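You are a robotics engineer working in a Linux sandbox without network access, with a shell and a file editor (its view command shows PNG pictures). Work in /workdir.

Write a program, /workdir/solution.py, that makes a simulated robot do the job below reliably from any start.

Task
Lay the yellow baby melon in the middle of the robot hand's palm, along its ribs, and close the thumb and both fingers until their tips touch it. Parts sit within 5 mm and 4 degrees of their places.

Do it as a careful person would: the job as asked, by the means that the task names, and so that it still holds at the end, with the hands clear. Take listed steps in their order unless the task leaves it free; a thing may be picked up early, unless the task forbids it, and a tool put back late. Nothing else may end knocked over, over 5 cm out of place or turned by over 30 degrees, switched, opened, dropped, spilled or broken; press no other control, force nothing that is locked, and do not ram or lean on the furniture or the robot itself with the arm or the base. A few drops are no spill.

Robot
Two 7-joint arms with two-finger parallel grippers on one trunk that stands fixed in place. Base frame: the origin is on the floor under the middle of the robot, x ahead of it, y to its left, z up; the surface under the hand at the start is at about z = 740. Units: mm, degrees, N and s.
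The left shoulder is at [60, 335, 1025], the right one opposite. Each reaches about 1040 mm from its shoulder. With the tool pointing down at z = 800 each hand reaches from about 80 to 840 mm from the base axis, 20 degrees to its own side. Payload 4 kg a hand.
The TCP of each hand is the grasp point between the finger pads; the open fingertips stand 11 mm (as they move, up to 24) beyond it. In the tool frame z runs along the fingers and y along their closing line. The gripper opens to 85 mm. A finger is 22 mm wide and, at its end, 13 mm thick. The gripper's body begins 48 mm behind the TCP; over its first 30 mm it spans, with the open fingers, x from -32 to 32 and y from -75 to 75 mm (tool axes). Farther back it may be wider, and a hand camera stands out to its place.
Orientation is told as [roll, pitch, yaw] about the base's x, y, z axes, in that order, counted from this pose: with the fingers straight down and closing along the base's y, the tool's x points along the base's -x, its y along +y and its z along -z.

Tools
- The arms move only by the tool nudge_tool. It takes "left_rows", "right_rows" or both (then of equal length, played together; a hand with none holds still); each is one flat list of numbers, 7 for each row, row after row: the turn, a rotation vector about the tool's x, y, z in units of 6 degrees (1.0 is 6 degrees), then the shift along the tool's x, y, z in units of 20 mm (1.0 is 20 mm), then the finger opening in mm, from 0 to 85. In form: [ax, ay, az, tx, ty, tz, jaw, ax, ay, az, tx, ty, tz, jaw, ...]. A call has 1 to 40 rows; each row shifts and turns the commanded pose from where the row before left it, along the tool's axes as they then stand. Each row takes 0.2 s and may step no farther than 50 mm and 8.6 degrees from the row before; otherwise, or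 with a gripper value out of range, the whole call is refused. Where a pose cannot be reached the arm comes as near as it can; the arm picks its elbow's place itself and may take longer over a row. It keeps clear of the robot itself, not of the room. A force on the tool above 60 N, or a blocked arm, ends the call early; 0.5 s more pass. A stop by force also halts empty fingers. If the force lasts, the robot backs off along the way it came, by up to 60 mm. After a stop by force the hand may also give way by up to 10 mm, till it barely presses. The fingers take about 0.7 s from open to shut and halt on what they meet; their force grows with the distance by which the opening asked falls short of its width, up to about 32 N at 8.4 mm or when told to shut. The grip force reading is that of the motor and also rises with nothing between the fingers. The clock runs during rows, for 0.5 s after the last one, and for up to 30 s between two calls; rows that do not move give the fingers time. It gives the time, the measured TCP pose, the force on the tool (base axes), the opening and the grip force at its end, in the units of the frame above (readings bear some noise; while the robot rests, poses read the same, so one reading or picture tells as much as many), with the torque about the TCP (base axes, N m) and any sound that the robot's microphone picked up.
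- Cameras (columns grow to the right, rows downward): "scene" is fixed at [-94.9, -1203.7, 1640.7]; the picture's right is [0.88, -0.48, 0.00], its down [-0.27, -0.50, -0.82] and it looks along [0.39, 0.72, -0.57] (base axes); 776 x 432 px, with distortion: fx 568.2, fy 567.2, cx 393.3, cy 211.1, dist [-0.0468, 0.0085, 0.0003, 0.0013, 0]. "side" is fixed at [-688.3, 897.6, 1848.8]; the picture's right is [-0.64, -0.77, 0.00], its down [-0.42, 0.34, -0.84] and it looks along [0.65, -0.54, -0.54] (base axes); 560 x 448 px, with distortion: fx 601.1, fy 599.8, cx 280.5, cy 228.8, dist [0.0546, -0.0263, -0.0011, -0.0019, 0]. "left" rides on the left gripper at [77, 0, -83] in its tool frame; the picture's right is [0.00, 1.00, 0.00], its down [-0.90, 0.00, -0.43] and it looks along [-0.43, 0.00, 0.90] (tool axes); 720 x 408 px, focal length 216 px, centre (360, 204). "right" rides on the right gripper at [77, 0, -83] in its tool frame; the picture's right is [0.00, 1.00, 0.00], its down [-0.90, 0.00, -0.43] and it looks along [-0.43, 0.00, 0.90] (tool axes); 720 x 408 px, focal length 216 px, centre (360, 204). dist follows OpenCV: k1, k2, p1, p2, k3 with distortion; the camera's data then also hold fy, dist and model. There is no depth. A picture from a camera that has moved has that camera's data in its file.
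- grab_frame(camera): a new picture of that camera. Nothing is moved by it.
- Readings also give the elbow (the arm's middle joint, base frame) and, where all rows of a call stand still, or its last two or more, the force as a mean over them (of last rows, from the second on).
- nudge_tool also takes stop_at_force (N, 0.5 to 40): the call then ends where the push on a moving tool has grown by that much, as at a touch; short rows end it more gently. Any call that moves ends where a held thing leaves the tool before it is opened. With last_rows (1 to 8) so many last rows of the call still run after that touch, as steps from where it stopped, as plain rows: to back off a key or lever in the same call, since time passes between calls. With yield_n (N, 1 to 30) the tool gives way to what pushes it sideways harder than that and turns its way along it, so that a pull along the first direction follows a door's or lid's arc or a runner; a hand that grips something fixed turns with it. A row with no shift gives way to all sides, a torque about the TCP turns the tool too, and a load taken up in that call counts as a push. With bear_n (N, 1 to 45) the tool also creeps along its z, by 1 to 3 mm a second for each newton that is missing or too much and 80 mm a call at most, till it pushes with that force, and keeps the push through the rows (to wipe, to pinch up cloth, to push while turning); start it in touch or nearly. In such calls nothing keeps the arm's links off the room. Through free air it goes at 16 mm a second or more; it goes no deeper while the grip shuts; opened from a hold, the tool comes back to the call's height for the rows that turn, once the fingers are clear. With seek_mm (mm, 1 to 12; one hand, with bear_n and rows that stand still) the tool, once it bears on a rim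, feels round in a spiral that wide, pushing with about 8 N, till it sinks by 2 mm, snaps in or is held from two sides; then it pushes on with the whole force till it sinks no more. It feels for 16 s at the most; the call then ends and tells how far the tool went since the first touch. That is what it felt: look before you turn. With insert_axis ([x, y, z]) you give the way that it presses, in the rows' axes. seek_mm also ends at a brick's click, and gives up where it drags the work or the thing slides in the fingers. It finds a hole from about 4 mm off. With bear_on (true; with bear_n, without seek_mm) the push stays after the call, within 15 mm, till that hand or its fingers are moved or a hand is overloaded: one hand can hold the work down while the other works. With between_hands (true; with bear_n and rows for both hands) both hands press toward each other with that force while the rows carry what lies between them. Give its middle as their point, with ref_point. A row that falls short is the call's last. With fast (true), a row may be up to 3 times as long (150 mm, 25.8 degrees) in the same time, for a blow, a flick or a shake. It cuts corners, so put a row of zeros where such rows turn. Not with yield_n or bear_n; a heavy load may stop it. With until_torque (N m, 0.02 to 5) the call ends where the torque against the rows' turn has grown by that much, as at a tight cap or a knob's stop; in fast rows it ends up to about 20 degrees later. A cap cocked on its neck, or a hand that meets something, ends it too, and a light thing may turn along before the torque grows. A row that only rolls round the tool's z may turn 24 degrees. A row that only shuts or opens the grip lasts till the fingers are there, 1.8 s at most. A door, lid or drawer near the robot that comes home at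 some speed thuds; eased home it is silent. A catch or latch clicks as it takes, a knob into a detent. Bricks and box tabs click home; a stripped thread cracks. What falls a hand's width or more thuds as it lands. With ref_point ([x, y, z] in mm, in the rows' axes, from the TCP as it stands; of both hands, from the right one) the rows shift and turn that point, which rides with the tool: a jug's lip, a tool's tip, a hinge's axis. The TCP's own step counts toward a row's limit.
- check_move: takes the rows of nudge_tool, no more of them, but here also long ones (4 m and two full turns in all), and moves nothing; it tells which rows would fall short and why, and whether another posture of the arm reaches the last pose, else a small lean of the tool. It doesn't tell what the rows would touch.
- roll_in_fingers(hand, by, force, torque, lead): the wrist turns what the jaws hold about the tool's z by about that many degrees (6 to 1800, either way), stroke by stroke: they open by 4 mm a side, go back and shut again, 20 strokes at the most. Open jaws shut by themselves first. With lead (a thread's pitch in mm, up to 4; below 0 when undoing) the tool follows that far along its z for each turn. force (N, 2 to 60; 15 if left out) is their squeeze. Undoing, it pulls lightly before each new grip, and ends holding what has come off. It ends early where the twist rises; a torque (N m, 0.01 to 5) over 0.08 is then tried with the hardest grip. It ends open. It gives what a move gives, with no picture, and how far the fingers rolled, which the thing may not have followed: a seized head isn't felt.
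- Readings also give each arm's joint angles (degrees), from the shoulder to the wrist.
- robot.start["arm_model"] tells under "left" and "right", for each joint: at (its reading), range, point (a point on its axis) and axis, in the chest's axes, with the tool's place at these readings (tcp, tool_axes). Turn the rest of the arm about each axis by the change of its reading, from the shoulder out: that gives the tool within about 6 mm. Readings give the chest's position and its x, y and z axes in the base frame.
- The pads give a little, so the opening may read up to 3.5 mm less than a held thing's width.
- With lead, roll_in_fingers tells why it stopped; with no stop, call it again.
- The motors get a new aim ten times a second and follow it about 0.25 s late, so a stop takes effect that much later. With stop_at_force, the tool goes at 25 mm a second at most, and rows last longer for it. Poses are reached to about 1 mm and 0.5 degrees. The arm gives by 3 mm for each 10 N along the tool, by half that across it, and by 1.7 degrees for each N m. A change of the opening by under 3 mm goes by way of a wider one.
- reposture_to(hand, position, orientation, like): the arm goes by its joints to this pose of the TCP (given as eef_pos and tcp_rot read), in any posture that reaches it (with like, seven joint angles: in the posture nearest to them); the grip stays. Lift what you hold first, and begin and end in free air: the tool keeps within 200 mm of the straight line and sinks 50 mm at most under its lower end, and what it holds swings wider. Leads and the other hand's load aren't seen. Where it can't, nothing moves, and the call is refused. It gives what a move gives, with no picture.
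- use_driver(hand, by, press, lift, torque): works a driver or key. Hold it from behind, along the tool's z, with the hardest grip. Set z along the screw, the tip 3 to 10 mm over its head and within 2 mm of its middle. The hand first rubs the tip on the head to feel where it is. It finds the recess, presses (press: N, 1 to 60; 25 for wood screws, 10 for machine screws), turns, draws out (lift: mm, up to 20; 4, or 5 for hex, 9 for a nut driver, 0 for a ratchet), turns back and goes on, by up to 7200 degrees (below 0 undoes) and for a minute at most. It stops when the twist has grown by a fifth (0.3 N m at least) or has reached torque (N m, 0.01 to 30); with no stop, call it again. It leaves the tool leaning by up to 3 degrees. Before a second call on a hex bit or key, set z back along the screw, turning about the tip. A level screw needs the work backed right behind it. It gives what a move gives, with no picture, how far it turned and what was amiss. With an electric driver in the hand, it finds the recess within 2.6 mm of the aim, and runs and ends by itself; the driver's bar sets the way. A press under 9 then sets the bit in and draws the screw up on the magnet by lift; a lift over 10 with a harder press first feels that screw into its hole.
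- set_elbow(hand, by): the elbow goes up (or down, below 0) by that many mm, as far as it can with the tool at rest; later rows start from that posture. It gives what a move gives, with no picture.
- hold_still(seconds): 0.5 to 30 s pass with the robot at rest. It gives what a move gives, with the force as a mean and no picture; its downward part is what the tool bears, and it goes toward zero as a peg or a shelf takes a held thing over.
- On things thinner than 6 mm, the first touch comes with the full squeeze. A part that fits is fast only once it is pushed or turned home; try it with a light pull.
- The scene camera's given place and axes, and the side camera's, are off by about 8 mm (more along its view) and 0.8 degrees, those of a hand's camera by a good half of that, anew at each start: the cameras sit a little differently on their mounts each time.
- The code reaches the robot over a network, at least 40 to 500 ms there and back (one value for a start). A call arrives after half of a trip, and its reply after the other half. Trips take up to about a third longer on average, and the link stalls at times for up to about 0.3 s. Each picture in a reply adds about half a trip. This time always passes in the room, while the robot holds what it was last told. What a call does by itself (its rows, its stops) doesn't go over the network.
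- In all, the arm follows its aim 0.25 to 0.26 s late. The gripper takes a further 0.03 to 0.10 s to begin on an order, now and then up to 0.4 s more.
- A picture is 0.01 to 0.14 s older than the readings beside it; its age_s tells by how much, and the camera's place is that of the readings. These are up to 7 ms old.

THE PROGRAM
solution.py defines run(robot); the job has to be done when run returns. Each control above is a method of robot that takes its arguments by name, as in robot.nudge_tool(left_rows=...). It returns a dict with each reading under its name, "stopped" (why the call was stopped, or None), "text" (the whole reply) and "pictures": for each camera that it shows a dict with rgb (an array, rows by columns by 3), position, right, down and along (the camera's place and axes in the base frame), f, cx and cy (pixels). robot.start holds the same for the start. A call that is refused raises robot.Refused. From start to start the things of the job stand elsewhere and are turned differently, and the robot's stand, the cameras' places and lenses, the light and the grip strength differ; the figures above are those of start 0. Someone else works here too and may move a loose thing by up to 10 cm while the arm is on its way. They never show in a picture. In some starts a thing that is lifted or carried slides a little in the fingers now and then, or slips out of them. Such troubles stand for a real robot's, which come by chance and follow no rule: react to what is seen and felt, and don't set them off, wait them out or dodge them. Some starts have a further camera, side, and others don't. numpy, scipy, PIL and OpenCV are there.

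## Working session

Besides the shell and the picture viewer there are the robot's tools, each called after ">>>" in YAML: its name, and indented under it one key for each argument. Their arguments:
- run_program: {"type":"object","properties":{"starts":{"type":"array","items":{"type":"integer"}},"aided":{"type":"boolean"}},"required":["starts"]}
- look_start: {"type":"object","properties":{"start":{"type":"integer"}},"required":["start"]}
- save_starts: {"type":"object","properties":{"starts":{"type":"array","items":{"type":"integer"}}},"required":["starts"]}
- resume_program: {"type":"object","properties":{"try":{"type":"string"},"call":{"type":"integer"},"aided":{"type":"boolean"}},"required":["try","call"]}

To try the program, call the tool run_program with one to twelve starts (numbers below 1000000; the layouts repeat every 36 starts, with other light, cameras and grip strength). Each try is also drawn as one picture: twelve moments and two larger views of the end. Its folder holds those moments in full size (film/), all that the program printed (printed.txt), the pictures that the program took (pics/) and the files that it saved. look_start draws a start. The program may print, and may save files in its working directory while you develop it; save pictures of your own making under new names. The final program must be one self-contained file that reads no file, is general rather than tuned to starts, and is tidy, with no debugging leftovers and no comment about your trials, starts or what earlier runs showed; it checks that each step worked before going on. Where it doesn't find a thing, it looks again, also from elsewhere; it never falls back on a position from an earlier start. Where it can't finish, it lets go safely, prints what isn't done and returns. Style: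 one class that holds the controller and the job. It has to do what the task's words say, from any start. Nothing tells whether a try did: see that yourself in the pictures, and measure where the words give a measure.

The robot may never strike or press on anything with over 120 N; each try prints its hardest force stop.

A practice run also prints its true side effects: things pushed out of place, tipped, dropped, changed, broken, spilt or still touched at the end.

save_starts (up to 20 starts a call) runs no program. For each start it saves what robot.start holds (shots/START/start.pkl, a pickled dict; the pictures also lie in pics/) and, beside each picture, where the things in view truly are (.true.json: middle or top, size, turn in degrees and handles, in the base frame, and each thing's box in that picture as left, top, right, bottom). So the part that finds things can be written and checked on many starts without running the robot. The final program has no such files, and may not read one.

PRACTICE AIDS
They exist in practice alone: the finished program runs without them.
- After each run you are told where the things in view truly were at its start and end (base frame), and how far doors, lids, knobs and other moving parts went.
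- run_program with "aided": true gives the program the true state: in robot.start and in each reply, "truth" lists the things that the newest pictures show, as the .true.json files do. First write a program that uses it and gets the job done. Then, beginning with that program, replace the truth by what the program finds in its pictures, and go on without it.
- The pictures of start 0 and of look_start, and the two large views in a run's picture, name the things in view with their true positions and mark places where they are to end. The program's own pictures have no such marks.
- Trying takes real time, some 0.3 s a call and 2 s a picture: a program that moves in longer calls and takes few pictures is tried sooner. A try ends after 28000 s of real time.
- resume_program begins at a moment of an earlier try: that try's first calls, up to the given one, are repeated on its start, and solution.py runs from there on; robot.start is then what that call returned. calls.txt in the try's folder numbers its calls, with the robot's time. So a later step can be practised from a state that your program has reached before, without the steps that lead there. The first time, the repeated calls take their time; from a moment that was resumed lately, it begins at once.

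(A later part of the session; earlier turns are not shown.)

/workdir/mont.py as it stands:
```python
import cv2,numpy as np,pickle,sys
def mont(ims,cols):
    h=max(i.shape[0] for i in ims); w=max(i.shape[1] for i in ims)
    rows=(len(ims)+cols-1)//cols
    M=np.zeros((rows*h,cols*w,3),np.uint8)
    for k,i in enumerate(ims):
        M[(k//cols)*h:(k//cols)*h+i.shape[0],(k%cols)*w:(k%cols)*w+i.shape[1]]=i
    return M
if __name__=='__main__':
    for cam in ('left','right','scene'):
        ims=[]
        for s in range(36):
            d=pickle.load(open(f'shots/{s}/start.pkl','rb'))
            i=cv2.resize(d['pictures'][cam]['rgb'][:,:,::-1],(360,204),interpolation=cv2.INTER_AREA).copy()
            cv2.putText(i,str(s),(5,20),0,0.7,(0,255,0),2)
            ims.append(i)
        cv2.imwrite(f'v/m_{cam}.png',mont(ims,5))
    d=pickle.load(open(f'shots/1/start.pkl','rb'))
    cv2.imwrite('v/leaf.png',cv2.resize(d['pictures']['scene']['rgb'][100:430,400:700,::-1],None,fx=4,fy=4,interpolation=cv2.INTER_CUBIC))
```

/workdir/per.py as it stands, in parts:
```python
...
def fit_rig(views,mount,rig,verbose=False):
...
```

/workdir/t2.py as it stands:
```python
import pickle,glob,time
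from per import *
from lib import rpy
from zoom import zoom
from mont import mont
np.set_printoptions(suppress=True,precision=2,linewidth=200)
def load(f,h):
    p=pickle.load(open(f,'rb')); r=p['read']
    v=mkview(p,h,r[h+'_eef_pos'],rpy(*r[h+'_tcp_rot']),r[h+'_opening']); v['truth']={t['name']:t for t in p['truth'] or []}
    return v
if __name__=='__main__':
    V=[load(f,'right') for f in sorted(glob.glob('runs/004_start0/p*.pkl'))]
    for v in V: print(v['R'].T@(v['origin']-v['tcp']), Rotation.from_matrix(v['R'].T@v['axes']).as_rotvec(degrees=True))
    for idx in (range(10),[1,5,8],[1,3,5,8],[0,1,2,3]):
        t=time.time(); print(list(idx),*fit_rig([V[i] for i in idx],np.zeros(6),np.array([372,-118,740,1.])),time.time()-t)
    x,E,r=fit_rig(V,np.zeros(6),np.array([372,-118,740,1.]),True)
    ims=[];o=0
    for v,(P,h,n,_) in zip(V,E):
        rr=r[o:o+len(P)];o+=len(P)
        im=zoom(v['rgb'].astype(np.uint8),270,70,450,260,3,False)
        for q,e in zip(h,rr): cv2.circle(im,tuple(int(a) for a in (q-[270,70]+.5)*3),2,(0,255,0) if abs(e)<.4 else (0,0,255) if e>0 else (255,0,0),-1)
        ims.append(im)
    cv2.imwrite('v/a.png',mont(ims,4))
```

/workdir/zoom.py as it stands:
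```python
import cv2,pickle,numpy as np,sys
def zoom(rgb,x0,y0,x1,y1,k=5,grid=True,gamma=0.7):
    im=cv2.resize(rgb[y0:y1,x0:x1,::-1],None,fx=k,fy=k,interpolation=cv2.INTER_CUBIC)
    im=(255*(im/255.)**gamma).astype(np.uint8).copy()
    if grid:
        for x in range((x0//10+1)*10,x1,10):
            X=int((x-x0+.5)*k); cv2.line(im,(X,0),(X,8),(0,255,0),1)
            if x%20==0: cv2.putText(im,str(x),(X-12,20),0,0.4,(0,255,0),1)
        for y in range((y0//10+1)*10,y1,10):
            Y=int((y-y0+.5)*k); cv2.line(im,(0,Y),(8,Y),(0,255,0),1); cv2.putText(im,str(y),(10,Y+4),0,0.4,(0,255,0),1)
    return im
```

View /workdir/start0/pics/000_scene.png

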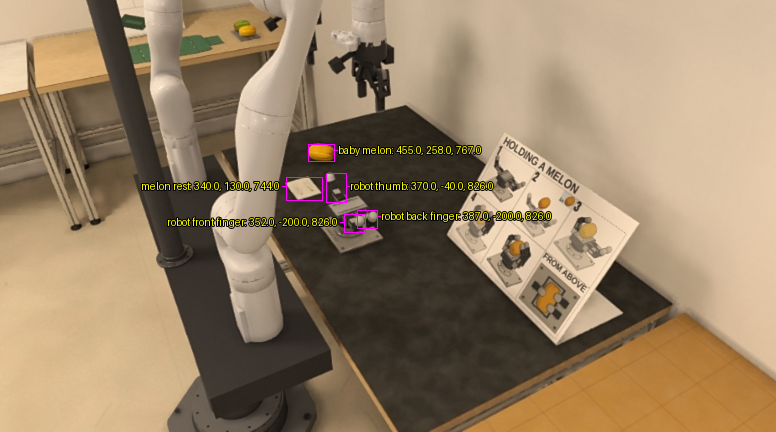

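```bash
cd /workdir; cat > shw.py <<'E'
import cv2,pickle,glob,sys
from mont import mont
d=glob.glob('runs/'+sys.argv[1]+'*')[0]
fs=sorted(glob.glob(d+'/p*.pkl'))
if len(sys.argv)>2: fs=[fs[int(i)-1] for i in sys.argv[2].split(',')]
ims=[]
for f in fs:
    i=pickle.load(open(f,'rb'))['rgb'][:,:,::-1].copy(); cv2.putText(i,f.split('/')[-1],(5,15),0,0.5,(0,255,0),1); ims.append(i)
cv2.imwrite('v/a.png',mont(ims,2 if len(ims)<=8 else 3))
E
python shw.py 009_start13; python -c "
import pickle
p=pickle.load(open('runs/009_start13/p01.pkl','rb'))
print({k:(v if k not in('rgb','truth') else None) for k,v in p.items()})
print(p['truth'])
"
```

```text
{'position': array([ 370.6, -218.9, 1094.2]), 'right': array([-0.001,  1.   , -0.   ]), 'down': array([9.029e-01, 9.000e-04, 4.297e-01]), 'along': array([ 4.297e-01,  5.000e-04, -9.029e-01]), 'f': 216.1, 'cx': 360.0, 'cy': 204.0, 'age_s': 0.038, 'rgb': None, 'truth': None, 'read': {'stopped': None, 'text': 'taken', 'taken': ''}, 'before': {'stopped': None, 'text': "time: 3.8\nleft_eef_pos: [446.2, -219.5, 1010.9]\nleft_tcp_rot: [0.0, 0.0, 0.0]\nleft_contact_force: [0.6, 0.9, -0.1]\nleft_torque: [-0.04, 0.01, 0.02]\nleft_opening: 85.0\nleft_finger_force: 0.0\nleft_joint angles: [54.1, 64.3, -17.0, 5.5, 16.4, 110.5, 124.2]\nleft_elbow: [286.2, 27.1, 1209.1]\nright_eef_pos: [400.5, -419.8, 1050.4]\nright_tcp_rot: [0.0, 0.0, 0.0]\nright_contact_force: [0.3, 0.3, -0.2]\nright_torque: [-0.01, -0.03, -0.01]\nright_opening: 85.2\nright_finger_force: 0.2\nright_joint angles: [36.2, 9.1, 60.1, 100.0, -8.2, 75.5, -154.4]\nright_elbow: [123.2, -295.4, 1438.7]\nleft joints allow a turn about the tool's z of: [50.0, -300.0]\nchest position: [0.1, -0.1, 1024.9]\nchest axes: [[1.0, 0.0, 0.0], [0.0, 1.0, 0.0], [0.0, 0.0, 1.0]]", 'time': 3.8, 'left_eef_pos':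 [446.2, -219.5, 1010.9], 'left_tcp_rot': [0.0, 0.0, 0.0], 'left_contact_force': [0.6, 0.9, -0.1], 'left_torque': [-0.04, 0.01, 0.02], 'left_opening': 85.0, 'left_finger_force': 0.0, 'left_joint angles': [54.1, 64.3, -17.0, 5.5, 16.4, 110.5, 124.2], 'left_elbow': [286.2, 27.1, 1209.1], 'right_eef_pos': [400.5, -419.8, 1050.4], 'right_tcp_rot': [0.0, 0.0, 0.0], 'right_contact_force': [0.3, 0.3, -0.2], 'right_torque': [-0.01, -0.03, -0.01], 'right_opening': 85.2, 'right_finger_force': 0.2, 'right_joint angles': [36.2, 9.1, 60.1, 100.0, -8.2, 75.5, -154.4], 'right_elbow': [123.2, -295.4, 1438.7], "left joints allow a turn about the tool's z of": [50.0, -300.0], 'chest position': [0.1, -0.1, 1024.9], 'chest axes': [[1.0, 0.0, 0.0], [0.0, 1.0, 0.0], [0.0, 0.0, 1.0]]}, 'cam': 'left'}
[{'name': 'baby melon', 'centre': [381.0, -76.0, 767.0], 'size': [79.0, 54.0, 54.0], 'yaw': -179.0, 'tilt': 1, 'foot_top_z': [739.0, 794.0]}, {'name': 'robot back finger', 'centre': [388.0, -300.0, 826.0], 'moves': 'turns', 'axis': [-1.0, 0.0, 0.0], 'pivot': [388.0, -266.0, 816.0], 'now': -0.0, 'shut_open': [0.0, 96.0]}, {'name': 'robot thumb', 'centre': [370.0, -140.0, 826.0], 'moves': 'turns', 'axis': [1.0, 0.0, 0.0], 'pivot': [370.0, -174.0, 816.0], 'now': -0.0, 'shut_open': [0.0, 96.0]}, {'name': 'robot front finger', 'centre': [353.0, -300.0, 826.0], 'moves': 'turns', 'axis': [-1.0, 0.0, 0.0], 'pivot': [353.0, -266.0, 816.0], 'now': -0.0, 'shut_open': [0.0, 96.0]}, {'name': 'leaflet', 'centre': [636.0, -401.0, 873.0], 'size': [420.0, 193.0, 265.0], 'yaw': -94.0, 'tilt': 0, 'foot_top_z': [740.0, 1005.0]}, {'name': 'melon rest', 'centre': [340.0, 30.0, 744.0], 'size': [100.0, 72.0, 9.0], 'yaw': -90.0, 'tilt': 0, 'foot_top_z': [740.0, 749.0]}]
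```

View /workdir/v/a.png

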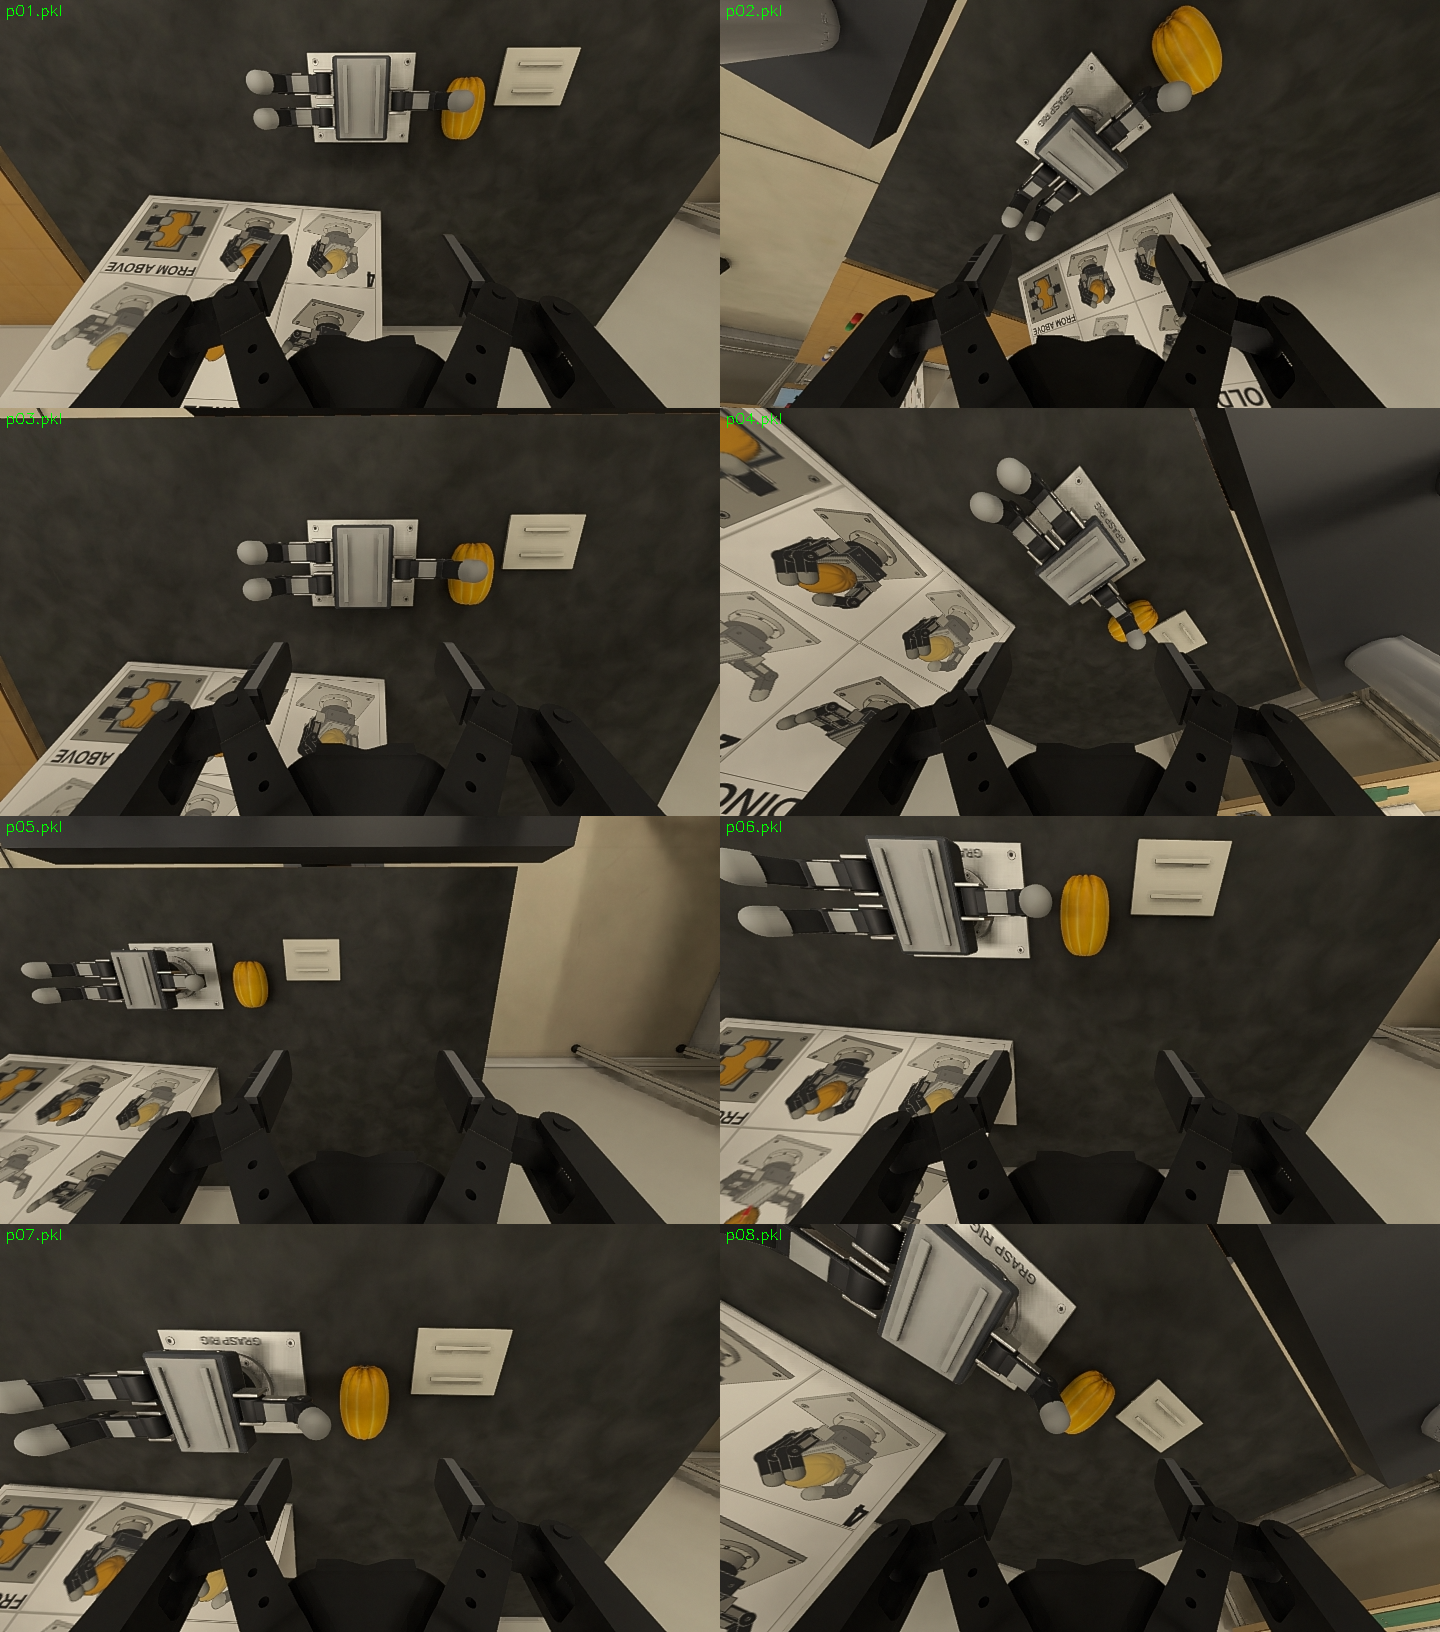

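```bash
cd /workdir; sed -i "s/p=pickle.load(open(f,'rb')); r=p\['read'\]/p=pickle.load(open(f,'rb')); r=p.get('before') or p['read']/" t2.py; cat > t3.py <<'E'
from t2 import *
for s in (3,4,8,13,17,22,31,35):
    V=[load(f,'left') for f in sorted(glob.glob(f'runs/009_start{s}/p*.pkl'))[:8]]
    T={}
    for v in V: T.update(v['truth'])
    C=np.r_[np.array(T['robot thumb']['pivot'])-[0,46,76],0]
    for idx in ([0,1,2,3],[0,3],[0,2,3],[0,1,2,3,4,5,6,7]):
        t=time.time(); x,sh,m=fit_rig([V[i] for i in idx],np.zeros(6),C+[2,-2,0,1])
        print(s,idx,x[:4]-C,x[4:],round(sh,2),round(m,2))
E
python t3.py
```

```text
3 [0, 1, 2, 3] [ 0.85 -0.31  0.03  0.18] [-0.16  0.04 -0.3   2.68 -0.97  8.8  -0.13 -0.34] 0.99 0.16
3 [0, 3] [ 2.33 -2.52  8.73 -0.09] [-0.12 -0.04 -0.03  0.22  3.2   3.47 -0.44 -0.67] 1.0 0.1
3 [0, 2, 3] [ 1.97 -2.33  5.86  0.1 ] [-0.17 -0.01 -0.2   0.6   1.07  6.39 -0.54 -0.86] 0.99 0.13
3 [0, 1, 2, 3, 4, 5, 6, 7] [ 0.79 -0.25  0.09  0.17] [-0.43 -0.18 -0.37  3.72 -1.61  6.6   0.18 -0.07] 0.95 0.21
4 [0, 1, 2, 3] [-1.02 -0.93  0.57  0.27] [ 0.25  0.09 -0.05  1.77 -2.18  2.96  0.2   0.03] 0.96 0.2
4 [0, 3] [ 0.45 -2.91  6.39  0.03] [ 0.22  0.07  0.24 -0.73  0.05  0.8  -0.19 -0.41] 1.0 0.16
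4 [0, 2, 3] [ 0.16 -2.97  6.44  0.21] [ 0.19  0.08  0.05 -0.45 -0.11  0.05 -0.16 -0.38] 1.0 0.14
4 [0, 1, 2, 3, 4, 5, 6, 7] [-1.26 -0.69  0.79  0.07] [ 0.18  0.02  0.06  2.14 -2.23  1.23  0.4   0.37] 0.81 0.23
8 [0, 1, 2, 3] [-0.78  0.16 -0.79 -0.4 ] [ 0.17 -0.37 -0.06 -0.2   0.54  7.08  0.15  0.07] 0.96 0.2
8 [0, 3] [ 0.37 -0.58  4.23 -0.34] [ 0.04 -0.05 -0.01 -3.86  1.14  5.82 -0.37 -0.54] 1.0 0.17
8 [0, 2, 3] [ 0.93 -1.36  9.87 -0.4 ] [ 0.04 -0.04  0.09 -5.39  3.64  2.12 -0.53 -0.73] 1.0 0.14
8 [0, 1, 2, 3, 4, 5, 6, 7] [ 0.22 -0.53 -0.71  0.21] [-0.05 -0.06 -0.68 -0.85 -0.15  5.04  0.34  0.28] 0.91 0.23
13 [0, 1, 2, 3] [ 0.77  0.3  -0.11  0.12] [ 0.13 -0.25 -0.02 -1.43  3.82 -5.64  0.01 -0.31] 0.98 0.2
13 [0, 3] [ 1.19 -0.13 -3.73  0.1 ] [ 0.03 -0.15  0.02 -2.39  0.61  0.12 -0.35 -0.76] 1.0 0.1
13 [0, 2, 3] [ 2.45 -2.41  8.15 -0.07] [ 0.08 -0.25  0.11 -4.42  6.75 -9.18 -0.47 -0.94] 1.0 0.11
13 [0, 1, 2, 3, 4, 5, 6, 7] [1.14 0.03 0.71 0.27] [ 0.25 -0.26 -0.23 -1.16  3.05  1.49 -0.86 -1.17] 0.52 0.32
17 [0, 1, 2, 3] [-1.5  -0.13  0.7   0.03] [ 0.35 -0.18  0.01  0.26 -1.33  4.89 -0.27 -0.52] 0.98 0.15
17 [0, 3] [-0.58 -2.13  6.46  0.12] [ 0.34 -0.19 -0.   -1.65  0.66  2.15 -0.54 -0.95] 1.0 0.11
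17 [0, 2, 3] [-0.5  -2.21  6.55  0.01] [ 0.29 -0.22  0.04 -1.69  0.46  2.04 -0.6  -0.99] 1.0 0.12
17 [0, 1, 2, 3, 4, 5, 6, 7] [-1.45 -0.15  0.53  0.07] [ 0.16 -0.37 -0.12  1.19 -1.33  1.83  0.23 -0.08] 0.83 0.27
22 [0, 1, 2, 3] [  1.2   -1.46 -19.62  -0.12] [-0.44 -0.01  0.35  2.06 -9.05 22.04  0.02  0.05] 0.63 0.19
22 [0, 3] [ 3.   -5.7   2.05 -0.16] [-0.39  0.07  0.47 -2.71  1.9   3.54 -0.01 -0.04] 0.79 0.16
22 [0, 2, 3] [  1.65  -3.15 -13.37   0.01] [-0.3   0.08  0.29  0.11 -5.99 17.91 -0.14 -0.22] 0.69 0.17
22 [0, 1, 2, 3, 4, 5, 6, 7] [ -0.41  -0.13 -24.03   1.49] [ -1.08   0.84  -1.08   1.94 -13.42  20.     0.68   0.64] 0.58 0.29
31 [0, 1, 2, 3] [ 0.3   3.93  8.67 -0.02] [ 0.38 -0.43 -0.02  7.91  1.45  5.13 -0.66 -1.21] 1.0 0.16
31 [0, 3] [-11.25  -3.55  10.24   0.34] [ 0.35 -0.2  -0.38  0.11 -9.59  0.68 -0.83 -1.37] 0.98 0.13
31 [0, 2, 3] [-5.26 -3.07 12.62  0.02] [ 0.28 -0.33 -0.1   0.54 -3.62  1.27 -0.94 -1.47] 0.94 0.16
31 [0, 1, 2, 3, 4, 5, 6, 7] [-0.86 -0.21  0.61  0.01] [ 0.27 -0.51 -0.06  4.5  -1.41  7.48  0.16 -0.17] 0.91 0.26
35 [0, 1, 2, 3] [ 0.3  -1.8  -0.35  0.1 ] [ 0.   -0.06  0.04  0.87 -1.    0.64  0.03 -0.33] 0.97 0.18
35 [0, 3] [ 1.32 -3.98  3.92  0.05] [-0.03 -0.12  0.04 -1.02 -0.34  0.45 -0.46 -1.02] 1.0 0.12
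35 [0, 2, 3] [ 1.55 -4.34  6.91  0.04] [-0.02 -0.11  0.09 -1.6   1.46 -2.53 -0.44 -0.93] 1.0 0.14
35 [0, 1, 2, 3, 4, 5, 6, 7] [ 0.32 -1.8  -0.23  0.21] [-0.28 -0.07 -0.09  1.06 -1.78 -1.19  0.25 -0.05] 0.93 0.2
```

```bash
cd /workdir; python -c "
import pickle
for s in range(36):
    d=pickle.load(open(f'shots/{s}/start.pkl','rb'))
    print(s,d['left_eef_pos'],d['left_joint angles'],'|',d['right_eef_pos'],d['right_joint angles'])
print(d.keys())
import json;print(json.dumps(d['arm_model']))
"
```

```text
0 [409.0, 209.6, 1103.2] [1.9, 8.7, -20.1, 87.1, 3.0, 84.8, 157.9] | [444.3, -118.0, 1096.4] [7.2, 20.3, -32.4, 75.5, 10.7, 87.1, 141.5]
1 [425.2, 175.7, 1112.7] [-4.3, 14.3, -36.0, 80.6, 8.4, 87.8, 148.8] | [507.6, -193.9, 1035.3] [-11.0, 29.2, -46.1, 78.9, 20.9, 80.5, 145.3]
2 [436.5, 144.6, 1066.2] [8.5, 16.9, -24.0, 84.3, 6.9, 80.2, 147.3] | [459.8, -289.8, 1061.3] [-42.5, 32.4, -80.2, 87.3, 31.9, 87.0, 142.2]
3 [419.1, 189.3, 1082.3] [-28.4, 24.7, -74.3, 86.9, 23.8, 86.2, 134.0] | [440.8, -131.6, 1113.5] [4.8, 18.9, -33.5, 74.4, 10.3, 89.6, 143.1]
4 [374.9, 31.3, 1045.4] [25.4, 19.7, -25.4, 84.7, 8.5, 77.5, 128.7] | [420.7, -344.6, 1123.8] [117.7, -35.6, 75.5, 87.0, 35.0, 100.8, 142.1]
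5 [450.0, 94.3, 1077.5] [17.4, 21.3, -20.6, 75.7, 7.4, 84.2, 142.6] | [422.5, -342.4, 1098.7] [117.8, -36.7, 76.7, 91.0, 35.9, 97.0, 140.8]
6 [376.1, -6.9, 1020.5] [32.6, 23.9, -21.3, 82.8, 8.7, 75.0, 125.6] | [453.6, -452.9, 1087.1] [30.0, 22.5, 70.6, 84.6, -21.2, 87.6, -139.9]
7 [455.8, 295.8, 1057.8] [131.9, -45.1, 78.8, 91.8, 44.4, 96.7, 128.9] | [443.1, -122.7, 1049.5] [2.5, 22.0, -37.9, 83.4, 13.5, 79.2, 139.1]
8 [542.4, 30.8, 1096.0] [28.4, 38.0, -8.6, 43.4, 5.3, 98.8, 145.6] | [441.7, -458.0, 1079.4] [28.3, 19.2, 65.9, 87.5, -17.6, 84.6, -142.0]
9 [401.4, 224.1, 1115.8] [2.3, 6.6, -16.8, 86.9, 1.9, 86.7, 160.9] | [448.4, -103.0, 1049.1] [9.5, 22.7, -31.2, 81.0, 11.7, 79.6, 139.2]
10 [421.3, 184.2, 1068.4] [2.6, 12.6, -24.2, 89.2, 5.2, 79.3, 152.8] | [484.5, -246.0, 1036.8] [-28.8, 30.9, -65.2, 85.3, 28.1, 81.7, 142.6]
11 [425.7, 173.4, 1091.6] [-5.8, 15.2, -38.4, 83.8, 9.4, 84.2, 147.5] | [437.9, -140.5, 1086.9] [0.2, 19.0, -37.9, 80.1, 11.6, 84.7, 142.4]
12 [433.5, 153.6, 1114.0] [7.8, 15.2, -23.9, 77.7, 6.1, 88.4, 148.9] | [417.9, -191.9, 1070.2] [-23.1, 18.8, -60.0, 89.3, 16.4, 81.3, 141.9]
13 [540.4, 54.9, 1118.6] [22.1, 37.1, -20.3, 42.5, 12.3, 101.9, 144.1] | [427.1, -431.6, 1119.5] [31.6, 12.8, 60.8, 84.4, -11.1, 89.3, -151.2]
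14 [424.2, 177.5, 1099.0] [-16.8, 18.3, -54.9, 82.8, 14.9, 86.5, 142.4] | [493.7, -227.5, 1048.1] [-22.5, 29.5, -58.7, 81.4, 25.1, 82.8, 144.1]
15 [459.8, 290.4, 1084.3] [133.5, -43.5, 78.6, 86.9, 43.2, 100.0, 130.2] | [422.3, -182.1, 1111.4] [-19.6, 18.5, -58.7, 81.3, 15.8, 88.7, 142.0]
16 [451.7, 85.3, 1060.2] [18.1, 22.6, -21.1, 77.2, 8.1, 81.7, 141.2] | [456.5, -294.9, 1082.5] [-43.8, 31.4, -81.8, 84.7, 31.1, 90.2, 143.6]
17 [425.6, 174.1, 1102.2] [-0.1, 13.8, -30.3, 82.3, 6.9, 85.8, 150.1] | [500.7, -211.9, 1054.4] [-16.2, 28.2, -51.1, 78.6, 21.7, 83.2, 146.0]
18 [453.4, 299.6, 1101.7] [-33.1, 17.3, -51.4, 82.4, 13.5, 86.7, 162.1] | [440.3, -132.1, 1063.6] [-0.7, 21.2, -41.0, 82.6, 13.9, 81.4, 139.6]
19 [475.9, 262.4, 1016.9] [-19.8, 22.0, -41.0, 90.6, 14.9, 73.1, 156.5] | [518.2, -163.7, 1041.2] [-3.5, 30.3, -40.5, 74.1, 19.3, 82.4, 144.5]
20 [475.8, 262.4, 1057.2] [-34.8, 32.2, -74.0, 84.5, 30.9, 86.2, 141.3] | [446.1, -112.0, 1064.7] [9.7, 21.0, -29.1, 79.8, 10.2, 81.7, 141.3]
21 [423.7, 341.0, 1117.6] [120.0, -38.7, 73.4, 87.6, 37.8, 102.1, 138.3] | [443.9, -119.0, 1090.4] [10.8, 19.4, -26.2, 76.9, 8.4, 85.7, 143.6]
22 [505.5, 199.4, 1044.3] [-6.5, 25.8, -35.9, 78.6, 15.0, 80.3, 150.8] | [494.4, -225.5, 1043.9] [-25.1, 33.1, -66.4, 81.7, 30.2, 84.4, 139.4]
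23 [474.4, 265.4, 1037.7] [-36.2, 34.5, -76.4, 87.7, 33.7, 84.3, 138.8] | [451.6, -86.1, 1032.3] [14.4, 24.1, -26.5, 81.1, 10.8, 77.2, 138.6]
24 [433.5, 152.9, 1105.4] [4.8, 15.8, -28.0, 79.0, 7.3, 87.0, 147.7] | [453.6, -299.5, 1103.8] [-44.2, 28.3, -79.2, 81.8, 27.8, 92.2, 147.6]
25 [506.0, 197.6, 1049.2] [-12.0, 28.6, -47.1, 77.5, 20.7, 82.7, 145.8] | [501.1, -210.2, 1017.5] [-14.3, 28.7, -46.9, 83.6, 21.1, 76.8, 146.1]
26 [434.1, 151.2, 1065.0] [8.2, 16.1, -23.1, 85.4, 6.4, 79.8, 148.4] | [398.4, -229.6, 1120.5] [-40.7, 17.8, -77.1, 85.7, 17.4, 90.1, 144.3]
27 [495.5, 223.1, 1056.8] [-15.6, 25.5, -46.0, 79.8, 18.2, 82.3, 150.0] | [437.2, -143.0, 1112.1] [3.0, 17.7, -33.3, 76.3, 9.6, 88.8, 144.7]
28 [430.7, 160.9, 1098.7] [-12.1, 19.8, -52.7, 80.7, 15.7, 87.1, 140.3] | [418.7, -190.4, 1085.5] [-21.9, 18.0, -58.6, 86.8, 15.4, 83.8, 142.9]
29 [436.0, 146.3, 1086.4] [-4.0, 19.4, -42.9, 81.0, 13.1, 84.7, 141.6] | [437.6, -321.9, 1116.7] [-51.2, 27.1, -83.5, 82.4, 27.0, 93.8, 150.4]
30 [410.4, 207.5, 1101.3] [-8.9, 10.3, -34.1, 86.8, 5.8, 84.6, 154.7] | [526.8, -133.1, 1018.7] [2.5, 32.8, -36.2, 73.0, 19.0, 80.0, 142.4]
31 [442.2, 444.7, 1086.9] [20.4, 14.5, 49.2, 86.6, -11.0, 83.9, -151.0] | [376.0, -11.7, 1122.4] [45.1, 18.6, 0.1, 69.9, 0.0, 91.5, 135.0]
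32 [434.2, 151.2, 1068.2] [2.9, 17.0, -30.7, 84.7, 8.7, 80.6, 146.1] | [414.1, -199.6, 1083.6] [-30.1, 21.9, -71.7, 88.0, 20.8, 85.1, 137.9]
33 [507.0, 195.9, 1033.2] [-9.6, 28.1, -42.5, 79.6, 18.9, 79.4, 147.1] | [472.2, -268.6, 1036.0] [-35.3, 30.9, -70.3, 88.4, 29.3, 81.5, 143.1]
34 [431.3, 159.3, 1123.6] [7.9, 14.4, -22.6, 76.8, 5.5, 89.9, 150.2] | [426.5, -172.0, 1117.8] [-7.3, 15.6, -41.6, 79.1, 10.3, 89.0, 146.5]
35 [435.1, 148.1, 1123.6] [2.5, 16.9, -33.1, 75.0, 9.2, 90.7, 145.7] | [431.6, -158.9, 1100.8] [-6.4, 17.8, -43.7, 80.2, 12.2, 86.7, 143.5]
dict_keys(['stopped', 'text', 'time', 'left_eef_pos', 'left_tcp_rot', 'left_contact_force', 'left_torque', 'left_opening', 'left_finger_force', 'left_joint angles', 'left_elbow', 'right_eef_pos', 'right_tcp_rot', 'right_contact_force', 'right_torque', 'right_opening', 'right_finger_force', 'right_joint angles', 'right_elbow', 'chest position', 'chest axes', 'pictures', 'arm_model'])
{"left": {"at": [2.52, 16.94, -33.09, 75.0, 9.15, 90.68, 145.67], "range": [[-175.0, 175.0], [-126.0, 126.0], [-175.0, 175.0], [2.0, 145.0], [-175.0, 175.0], [-117.0, 117.0], [-175.0, 175.0]], "point": [[60.0, 330.0, -128.4], [60.2, 335.4, 0.0], [121.8, 339.0, 201.3], [179.4, 331.2, 403.5], [347.9, 208.4, 407.0], [435.3, 148.5, 408.3], [435.2, 148.3, 240.8]], "axis": [[0.0, 0.0, -1.0], [0.0439, 0.999, 0.0], [0.2911, -0.0128, 0.9566], [0.5586, 0.814, -0.1591], [0.8255, -0.5642, 0.0119], [0.5643, 0.8256, -0.0001], [0.0, 0.0, -1.0]], "slides": [false, false, false, false, false, false, false], "tcp": [435.2, 148.3, 98.8], "tool_axes": [[-1.0, 0.0004, 0.0], [0.0004, 1.0, 0.0], [0.0, 0.0, -1.0]]}, "right": {"at": [-6.44, 17.81, -43.65, 80.21, 12.19, 86.7, 143.45], "range": [[-175.0, 175.0], [-126.0, 126.0], [-175.0, 175.0], [2.0, 145.0], [-175.0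, 175.0], [-117.0, 117.0], [-175.0, 175.0]], "point": [[60.0, -330.0, -128.4], [59.4, -335.3, 0.0], [122.6, -348.9, 200.3], [183.0, -351.1, 401.9], [346.6, -222.2, 391.5], [431.5, -159.2, 385.6], [431.5, -158.9, 218.1]], "axis": [[0.0, 0.0, 1.0], [0.1122, 0.9937, 0.0], [-0.304, 0.0343, -0.9521], [-0.5718, 0.7927, 0.2112], [-0.8026, -0.5939, 0.0563], [-0.5948, 0.8038, 0.0003], [-0.0009, -0.001, 1.0]], "slides": [false, false, false, false, false, false, false], "tcp": [431.7, -158.7, 76.1], "tool_axes": [[-1.0, 0.0008, -0.0009], [0.0008, 1.0, 0.001], [0.0009, 0.001, -1.0]]}}
```

```bash
cd /workdir; python shw.py 006_start0; ls runs/006_start0 runs/008_start0 runs/007_start0 runs/005_start0; cat runs/009_start31/printed.txt | cut -c1-260 | head -30
```

```text
runs/005_start0:
calls.txt
film
film.png
p01.pkl
p02.pkl
p03.pkl
p04.pkl
p05.pkl
p06.pkl
p07.pkl
p08.pkl
p09.pkl
p10.pkl
p11.pkl
p12.pkl
p13.pkl
pics
printed.txt
solution.py

runs/006_start0:
calls.txt
film
film.png
p01.pkl
p02.pkl
p03.pkl
p04.pkl
p05.pkl
p06.pkl
p07.pkl
p08.pkl
p09.pkl
p10.pkl
pics
printed.txt
solution.py

runs/007_start0:
calls.txt
film
film.png
p01.pkl
p02.pkl
p03.pkl
p04.pkl
p05.pkl
p06.pkl
p07.pkl
p08.pkl
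pics
printed.txt
solution.py

runs/008_start0:
calls.txt
film
film.png
p01.pkl
p02.pkl
p03.pkl
p04.pkl
p05.pkl
p06.pkl
p07.pkl
p08.pkl
p09.pkl
p10.pkl
p11.pkl
pics
printed.txt
solution.py
right t 4.5 err [ 1.6 -0.7 -1.7] [ 0.3 -0.1  0. ] p [ 401.6 -420.7 1048.3] F [0.2, -0.7, -0.2] T [-0.03, 0.0, -0.02] open 85.3 0.0 stop None []
left t 8.1 err [ 0.1 11.3  2.3] [ 0.1 -0.  -0.1] p [ 497.1   -8.7 1012.3] F [-0.1, -1.3, 0.1] T [0.01, -0.01, 0.0] open 85.5 0.1 stop None []
[215.7, -27.9, 1185.8] [68.7, 66.9, 110.4, 65.2, -75.5, 117.0, -175.7]
left t 10.5 err [-2.1  9.7 -0. ] [-0.14 -0.28 -0.27] p [400.8   6.8 970.6] F [-0.4, 0.2, 0.1] T [0.0, -0.01, 0.05] open 85.5 0.1 stop None []
[42.3, -27.2, 1244.9] [94.7, 58.0, 107.6, 106.1, -67.9, 88.7, -116.9]
left t 13.1 err [-0.2 10.9 -0.4] [-0.1  -0.2  -0.28] p [461.2  -9.1 956.6] F [-1.0, 0.0, -0.8] T [0.01, 0.0, 0.03] open 85.5 0.0 stop None []
[208.0, -28.3, 1189.6] [69.3, 66.5, 97.8, 69.3, -69.4, 114.7, -175.2]
left t 14.2 err [ 46.1  20.3 -15.6] [ -8.55  17.6  -47.75] p [458.9  -8.3 956.5] F [-0.7, 0.0, -0.7] T [0.0, 0.02, 0.0] open 85.5 0.1 stop None []
[208.6, -36.3, 1169.8] [69.9, 68.9, 102.7, 70.9, -72.6, 117.0, -175.5]
left t 17.8 err [153.7 -40.2 -60.3] [ -6.74  13.54 -37.55] p [553.7  79.8 989.7] F [-0.7, 0.0, 0.1] T [0.0, 0.02, 0.0] open 85.5 0.0 stop None []
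left t 19.6 err [  84.1 -267.7    6.5] [-14.95  18.43 -88.72] p [601.4 108.6 950.5] F [0.6, 0.0, 0.4] T [0.03, -0.03, -0.02] open 85.5 0.1 stop None []
[420.3, 199.6, 1198.7] [20.8, 64.9, 9.2, 18.5, -13.3, 117.7, -175.5]
left t 21.5 err [  34.6 -161.2   35.7] [-14.92  18.32 -88.74] p [519.2 141.7 940.5] F [0.5, 0.4, -0.4] T [-0.01, 0.02, 0.02] open 85.5 0.1 stop None []
[339.8, 211.9, 1315.4] [23.6, 46.1, 9.9, 60.4, -10.7, 95.2, -170.5]
left t 24.0 err [  56. -122.   40.] [-14.89  18.21 -88.63] p [510.8 168.8 955.1] F [-0.1, -0.7, 0.1] T [0.02, 0.03, 0.0] open 85.5 0.1 stop None []
[310.3, 280.0, 1356.6] [12.5, 37.7, -0.7, 72.4, -10.1, 84.6, -128.6]
{'stopped': None, 'text': 'left hand would fall short: row 3 (row 3: joint 6, 7 at its end (1 is at the shoulder); short by 672.0 mm and 0.0 degrees; no clear posture reaches the last pose from here)', 'left hand would fall short': 'row 3 (row 3: joint 6, 7 at
```

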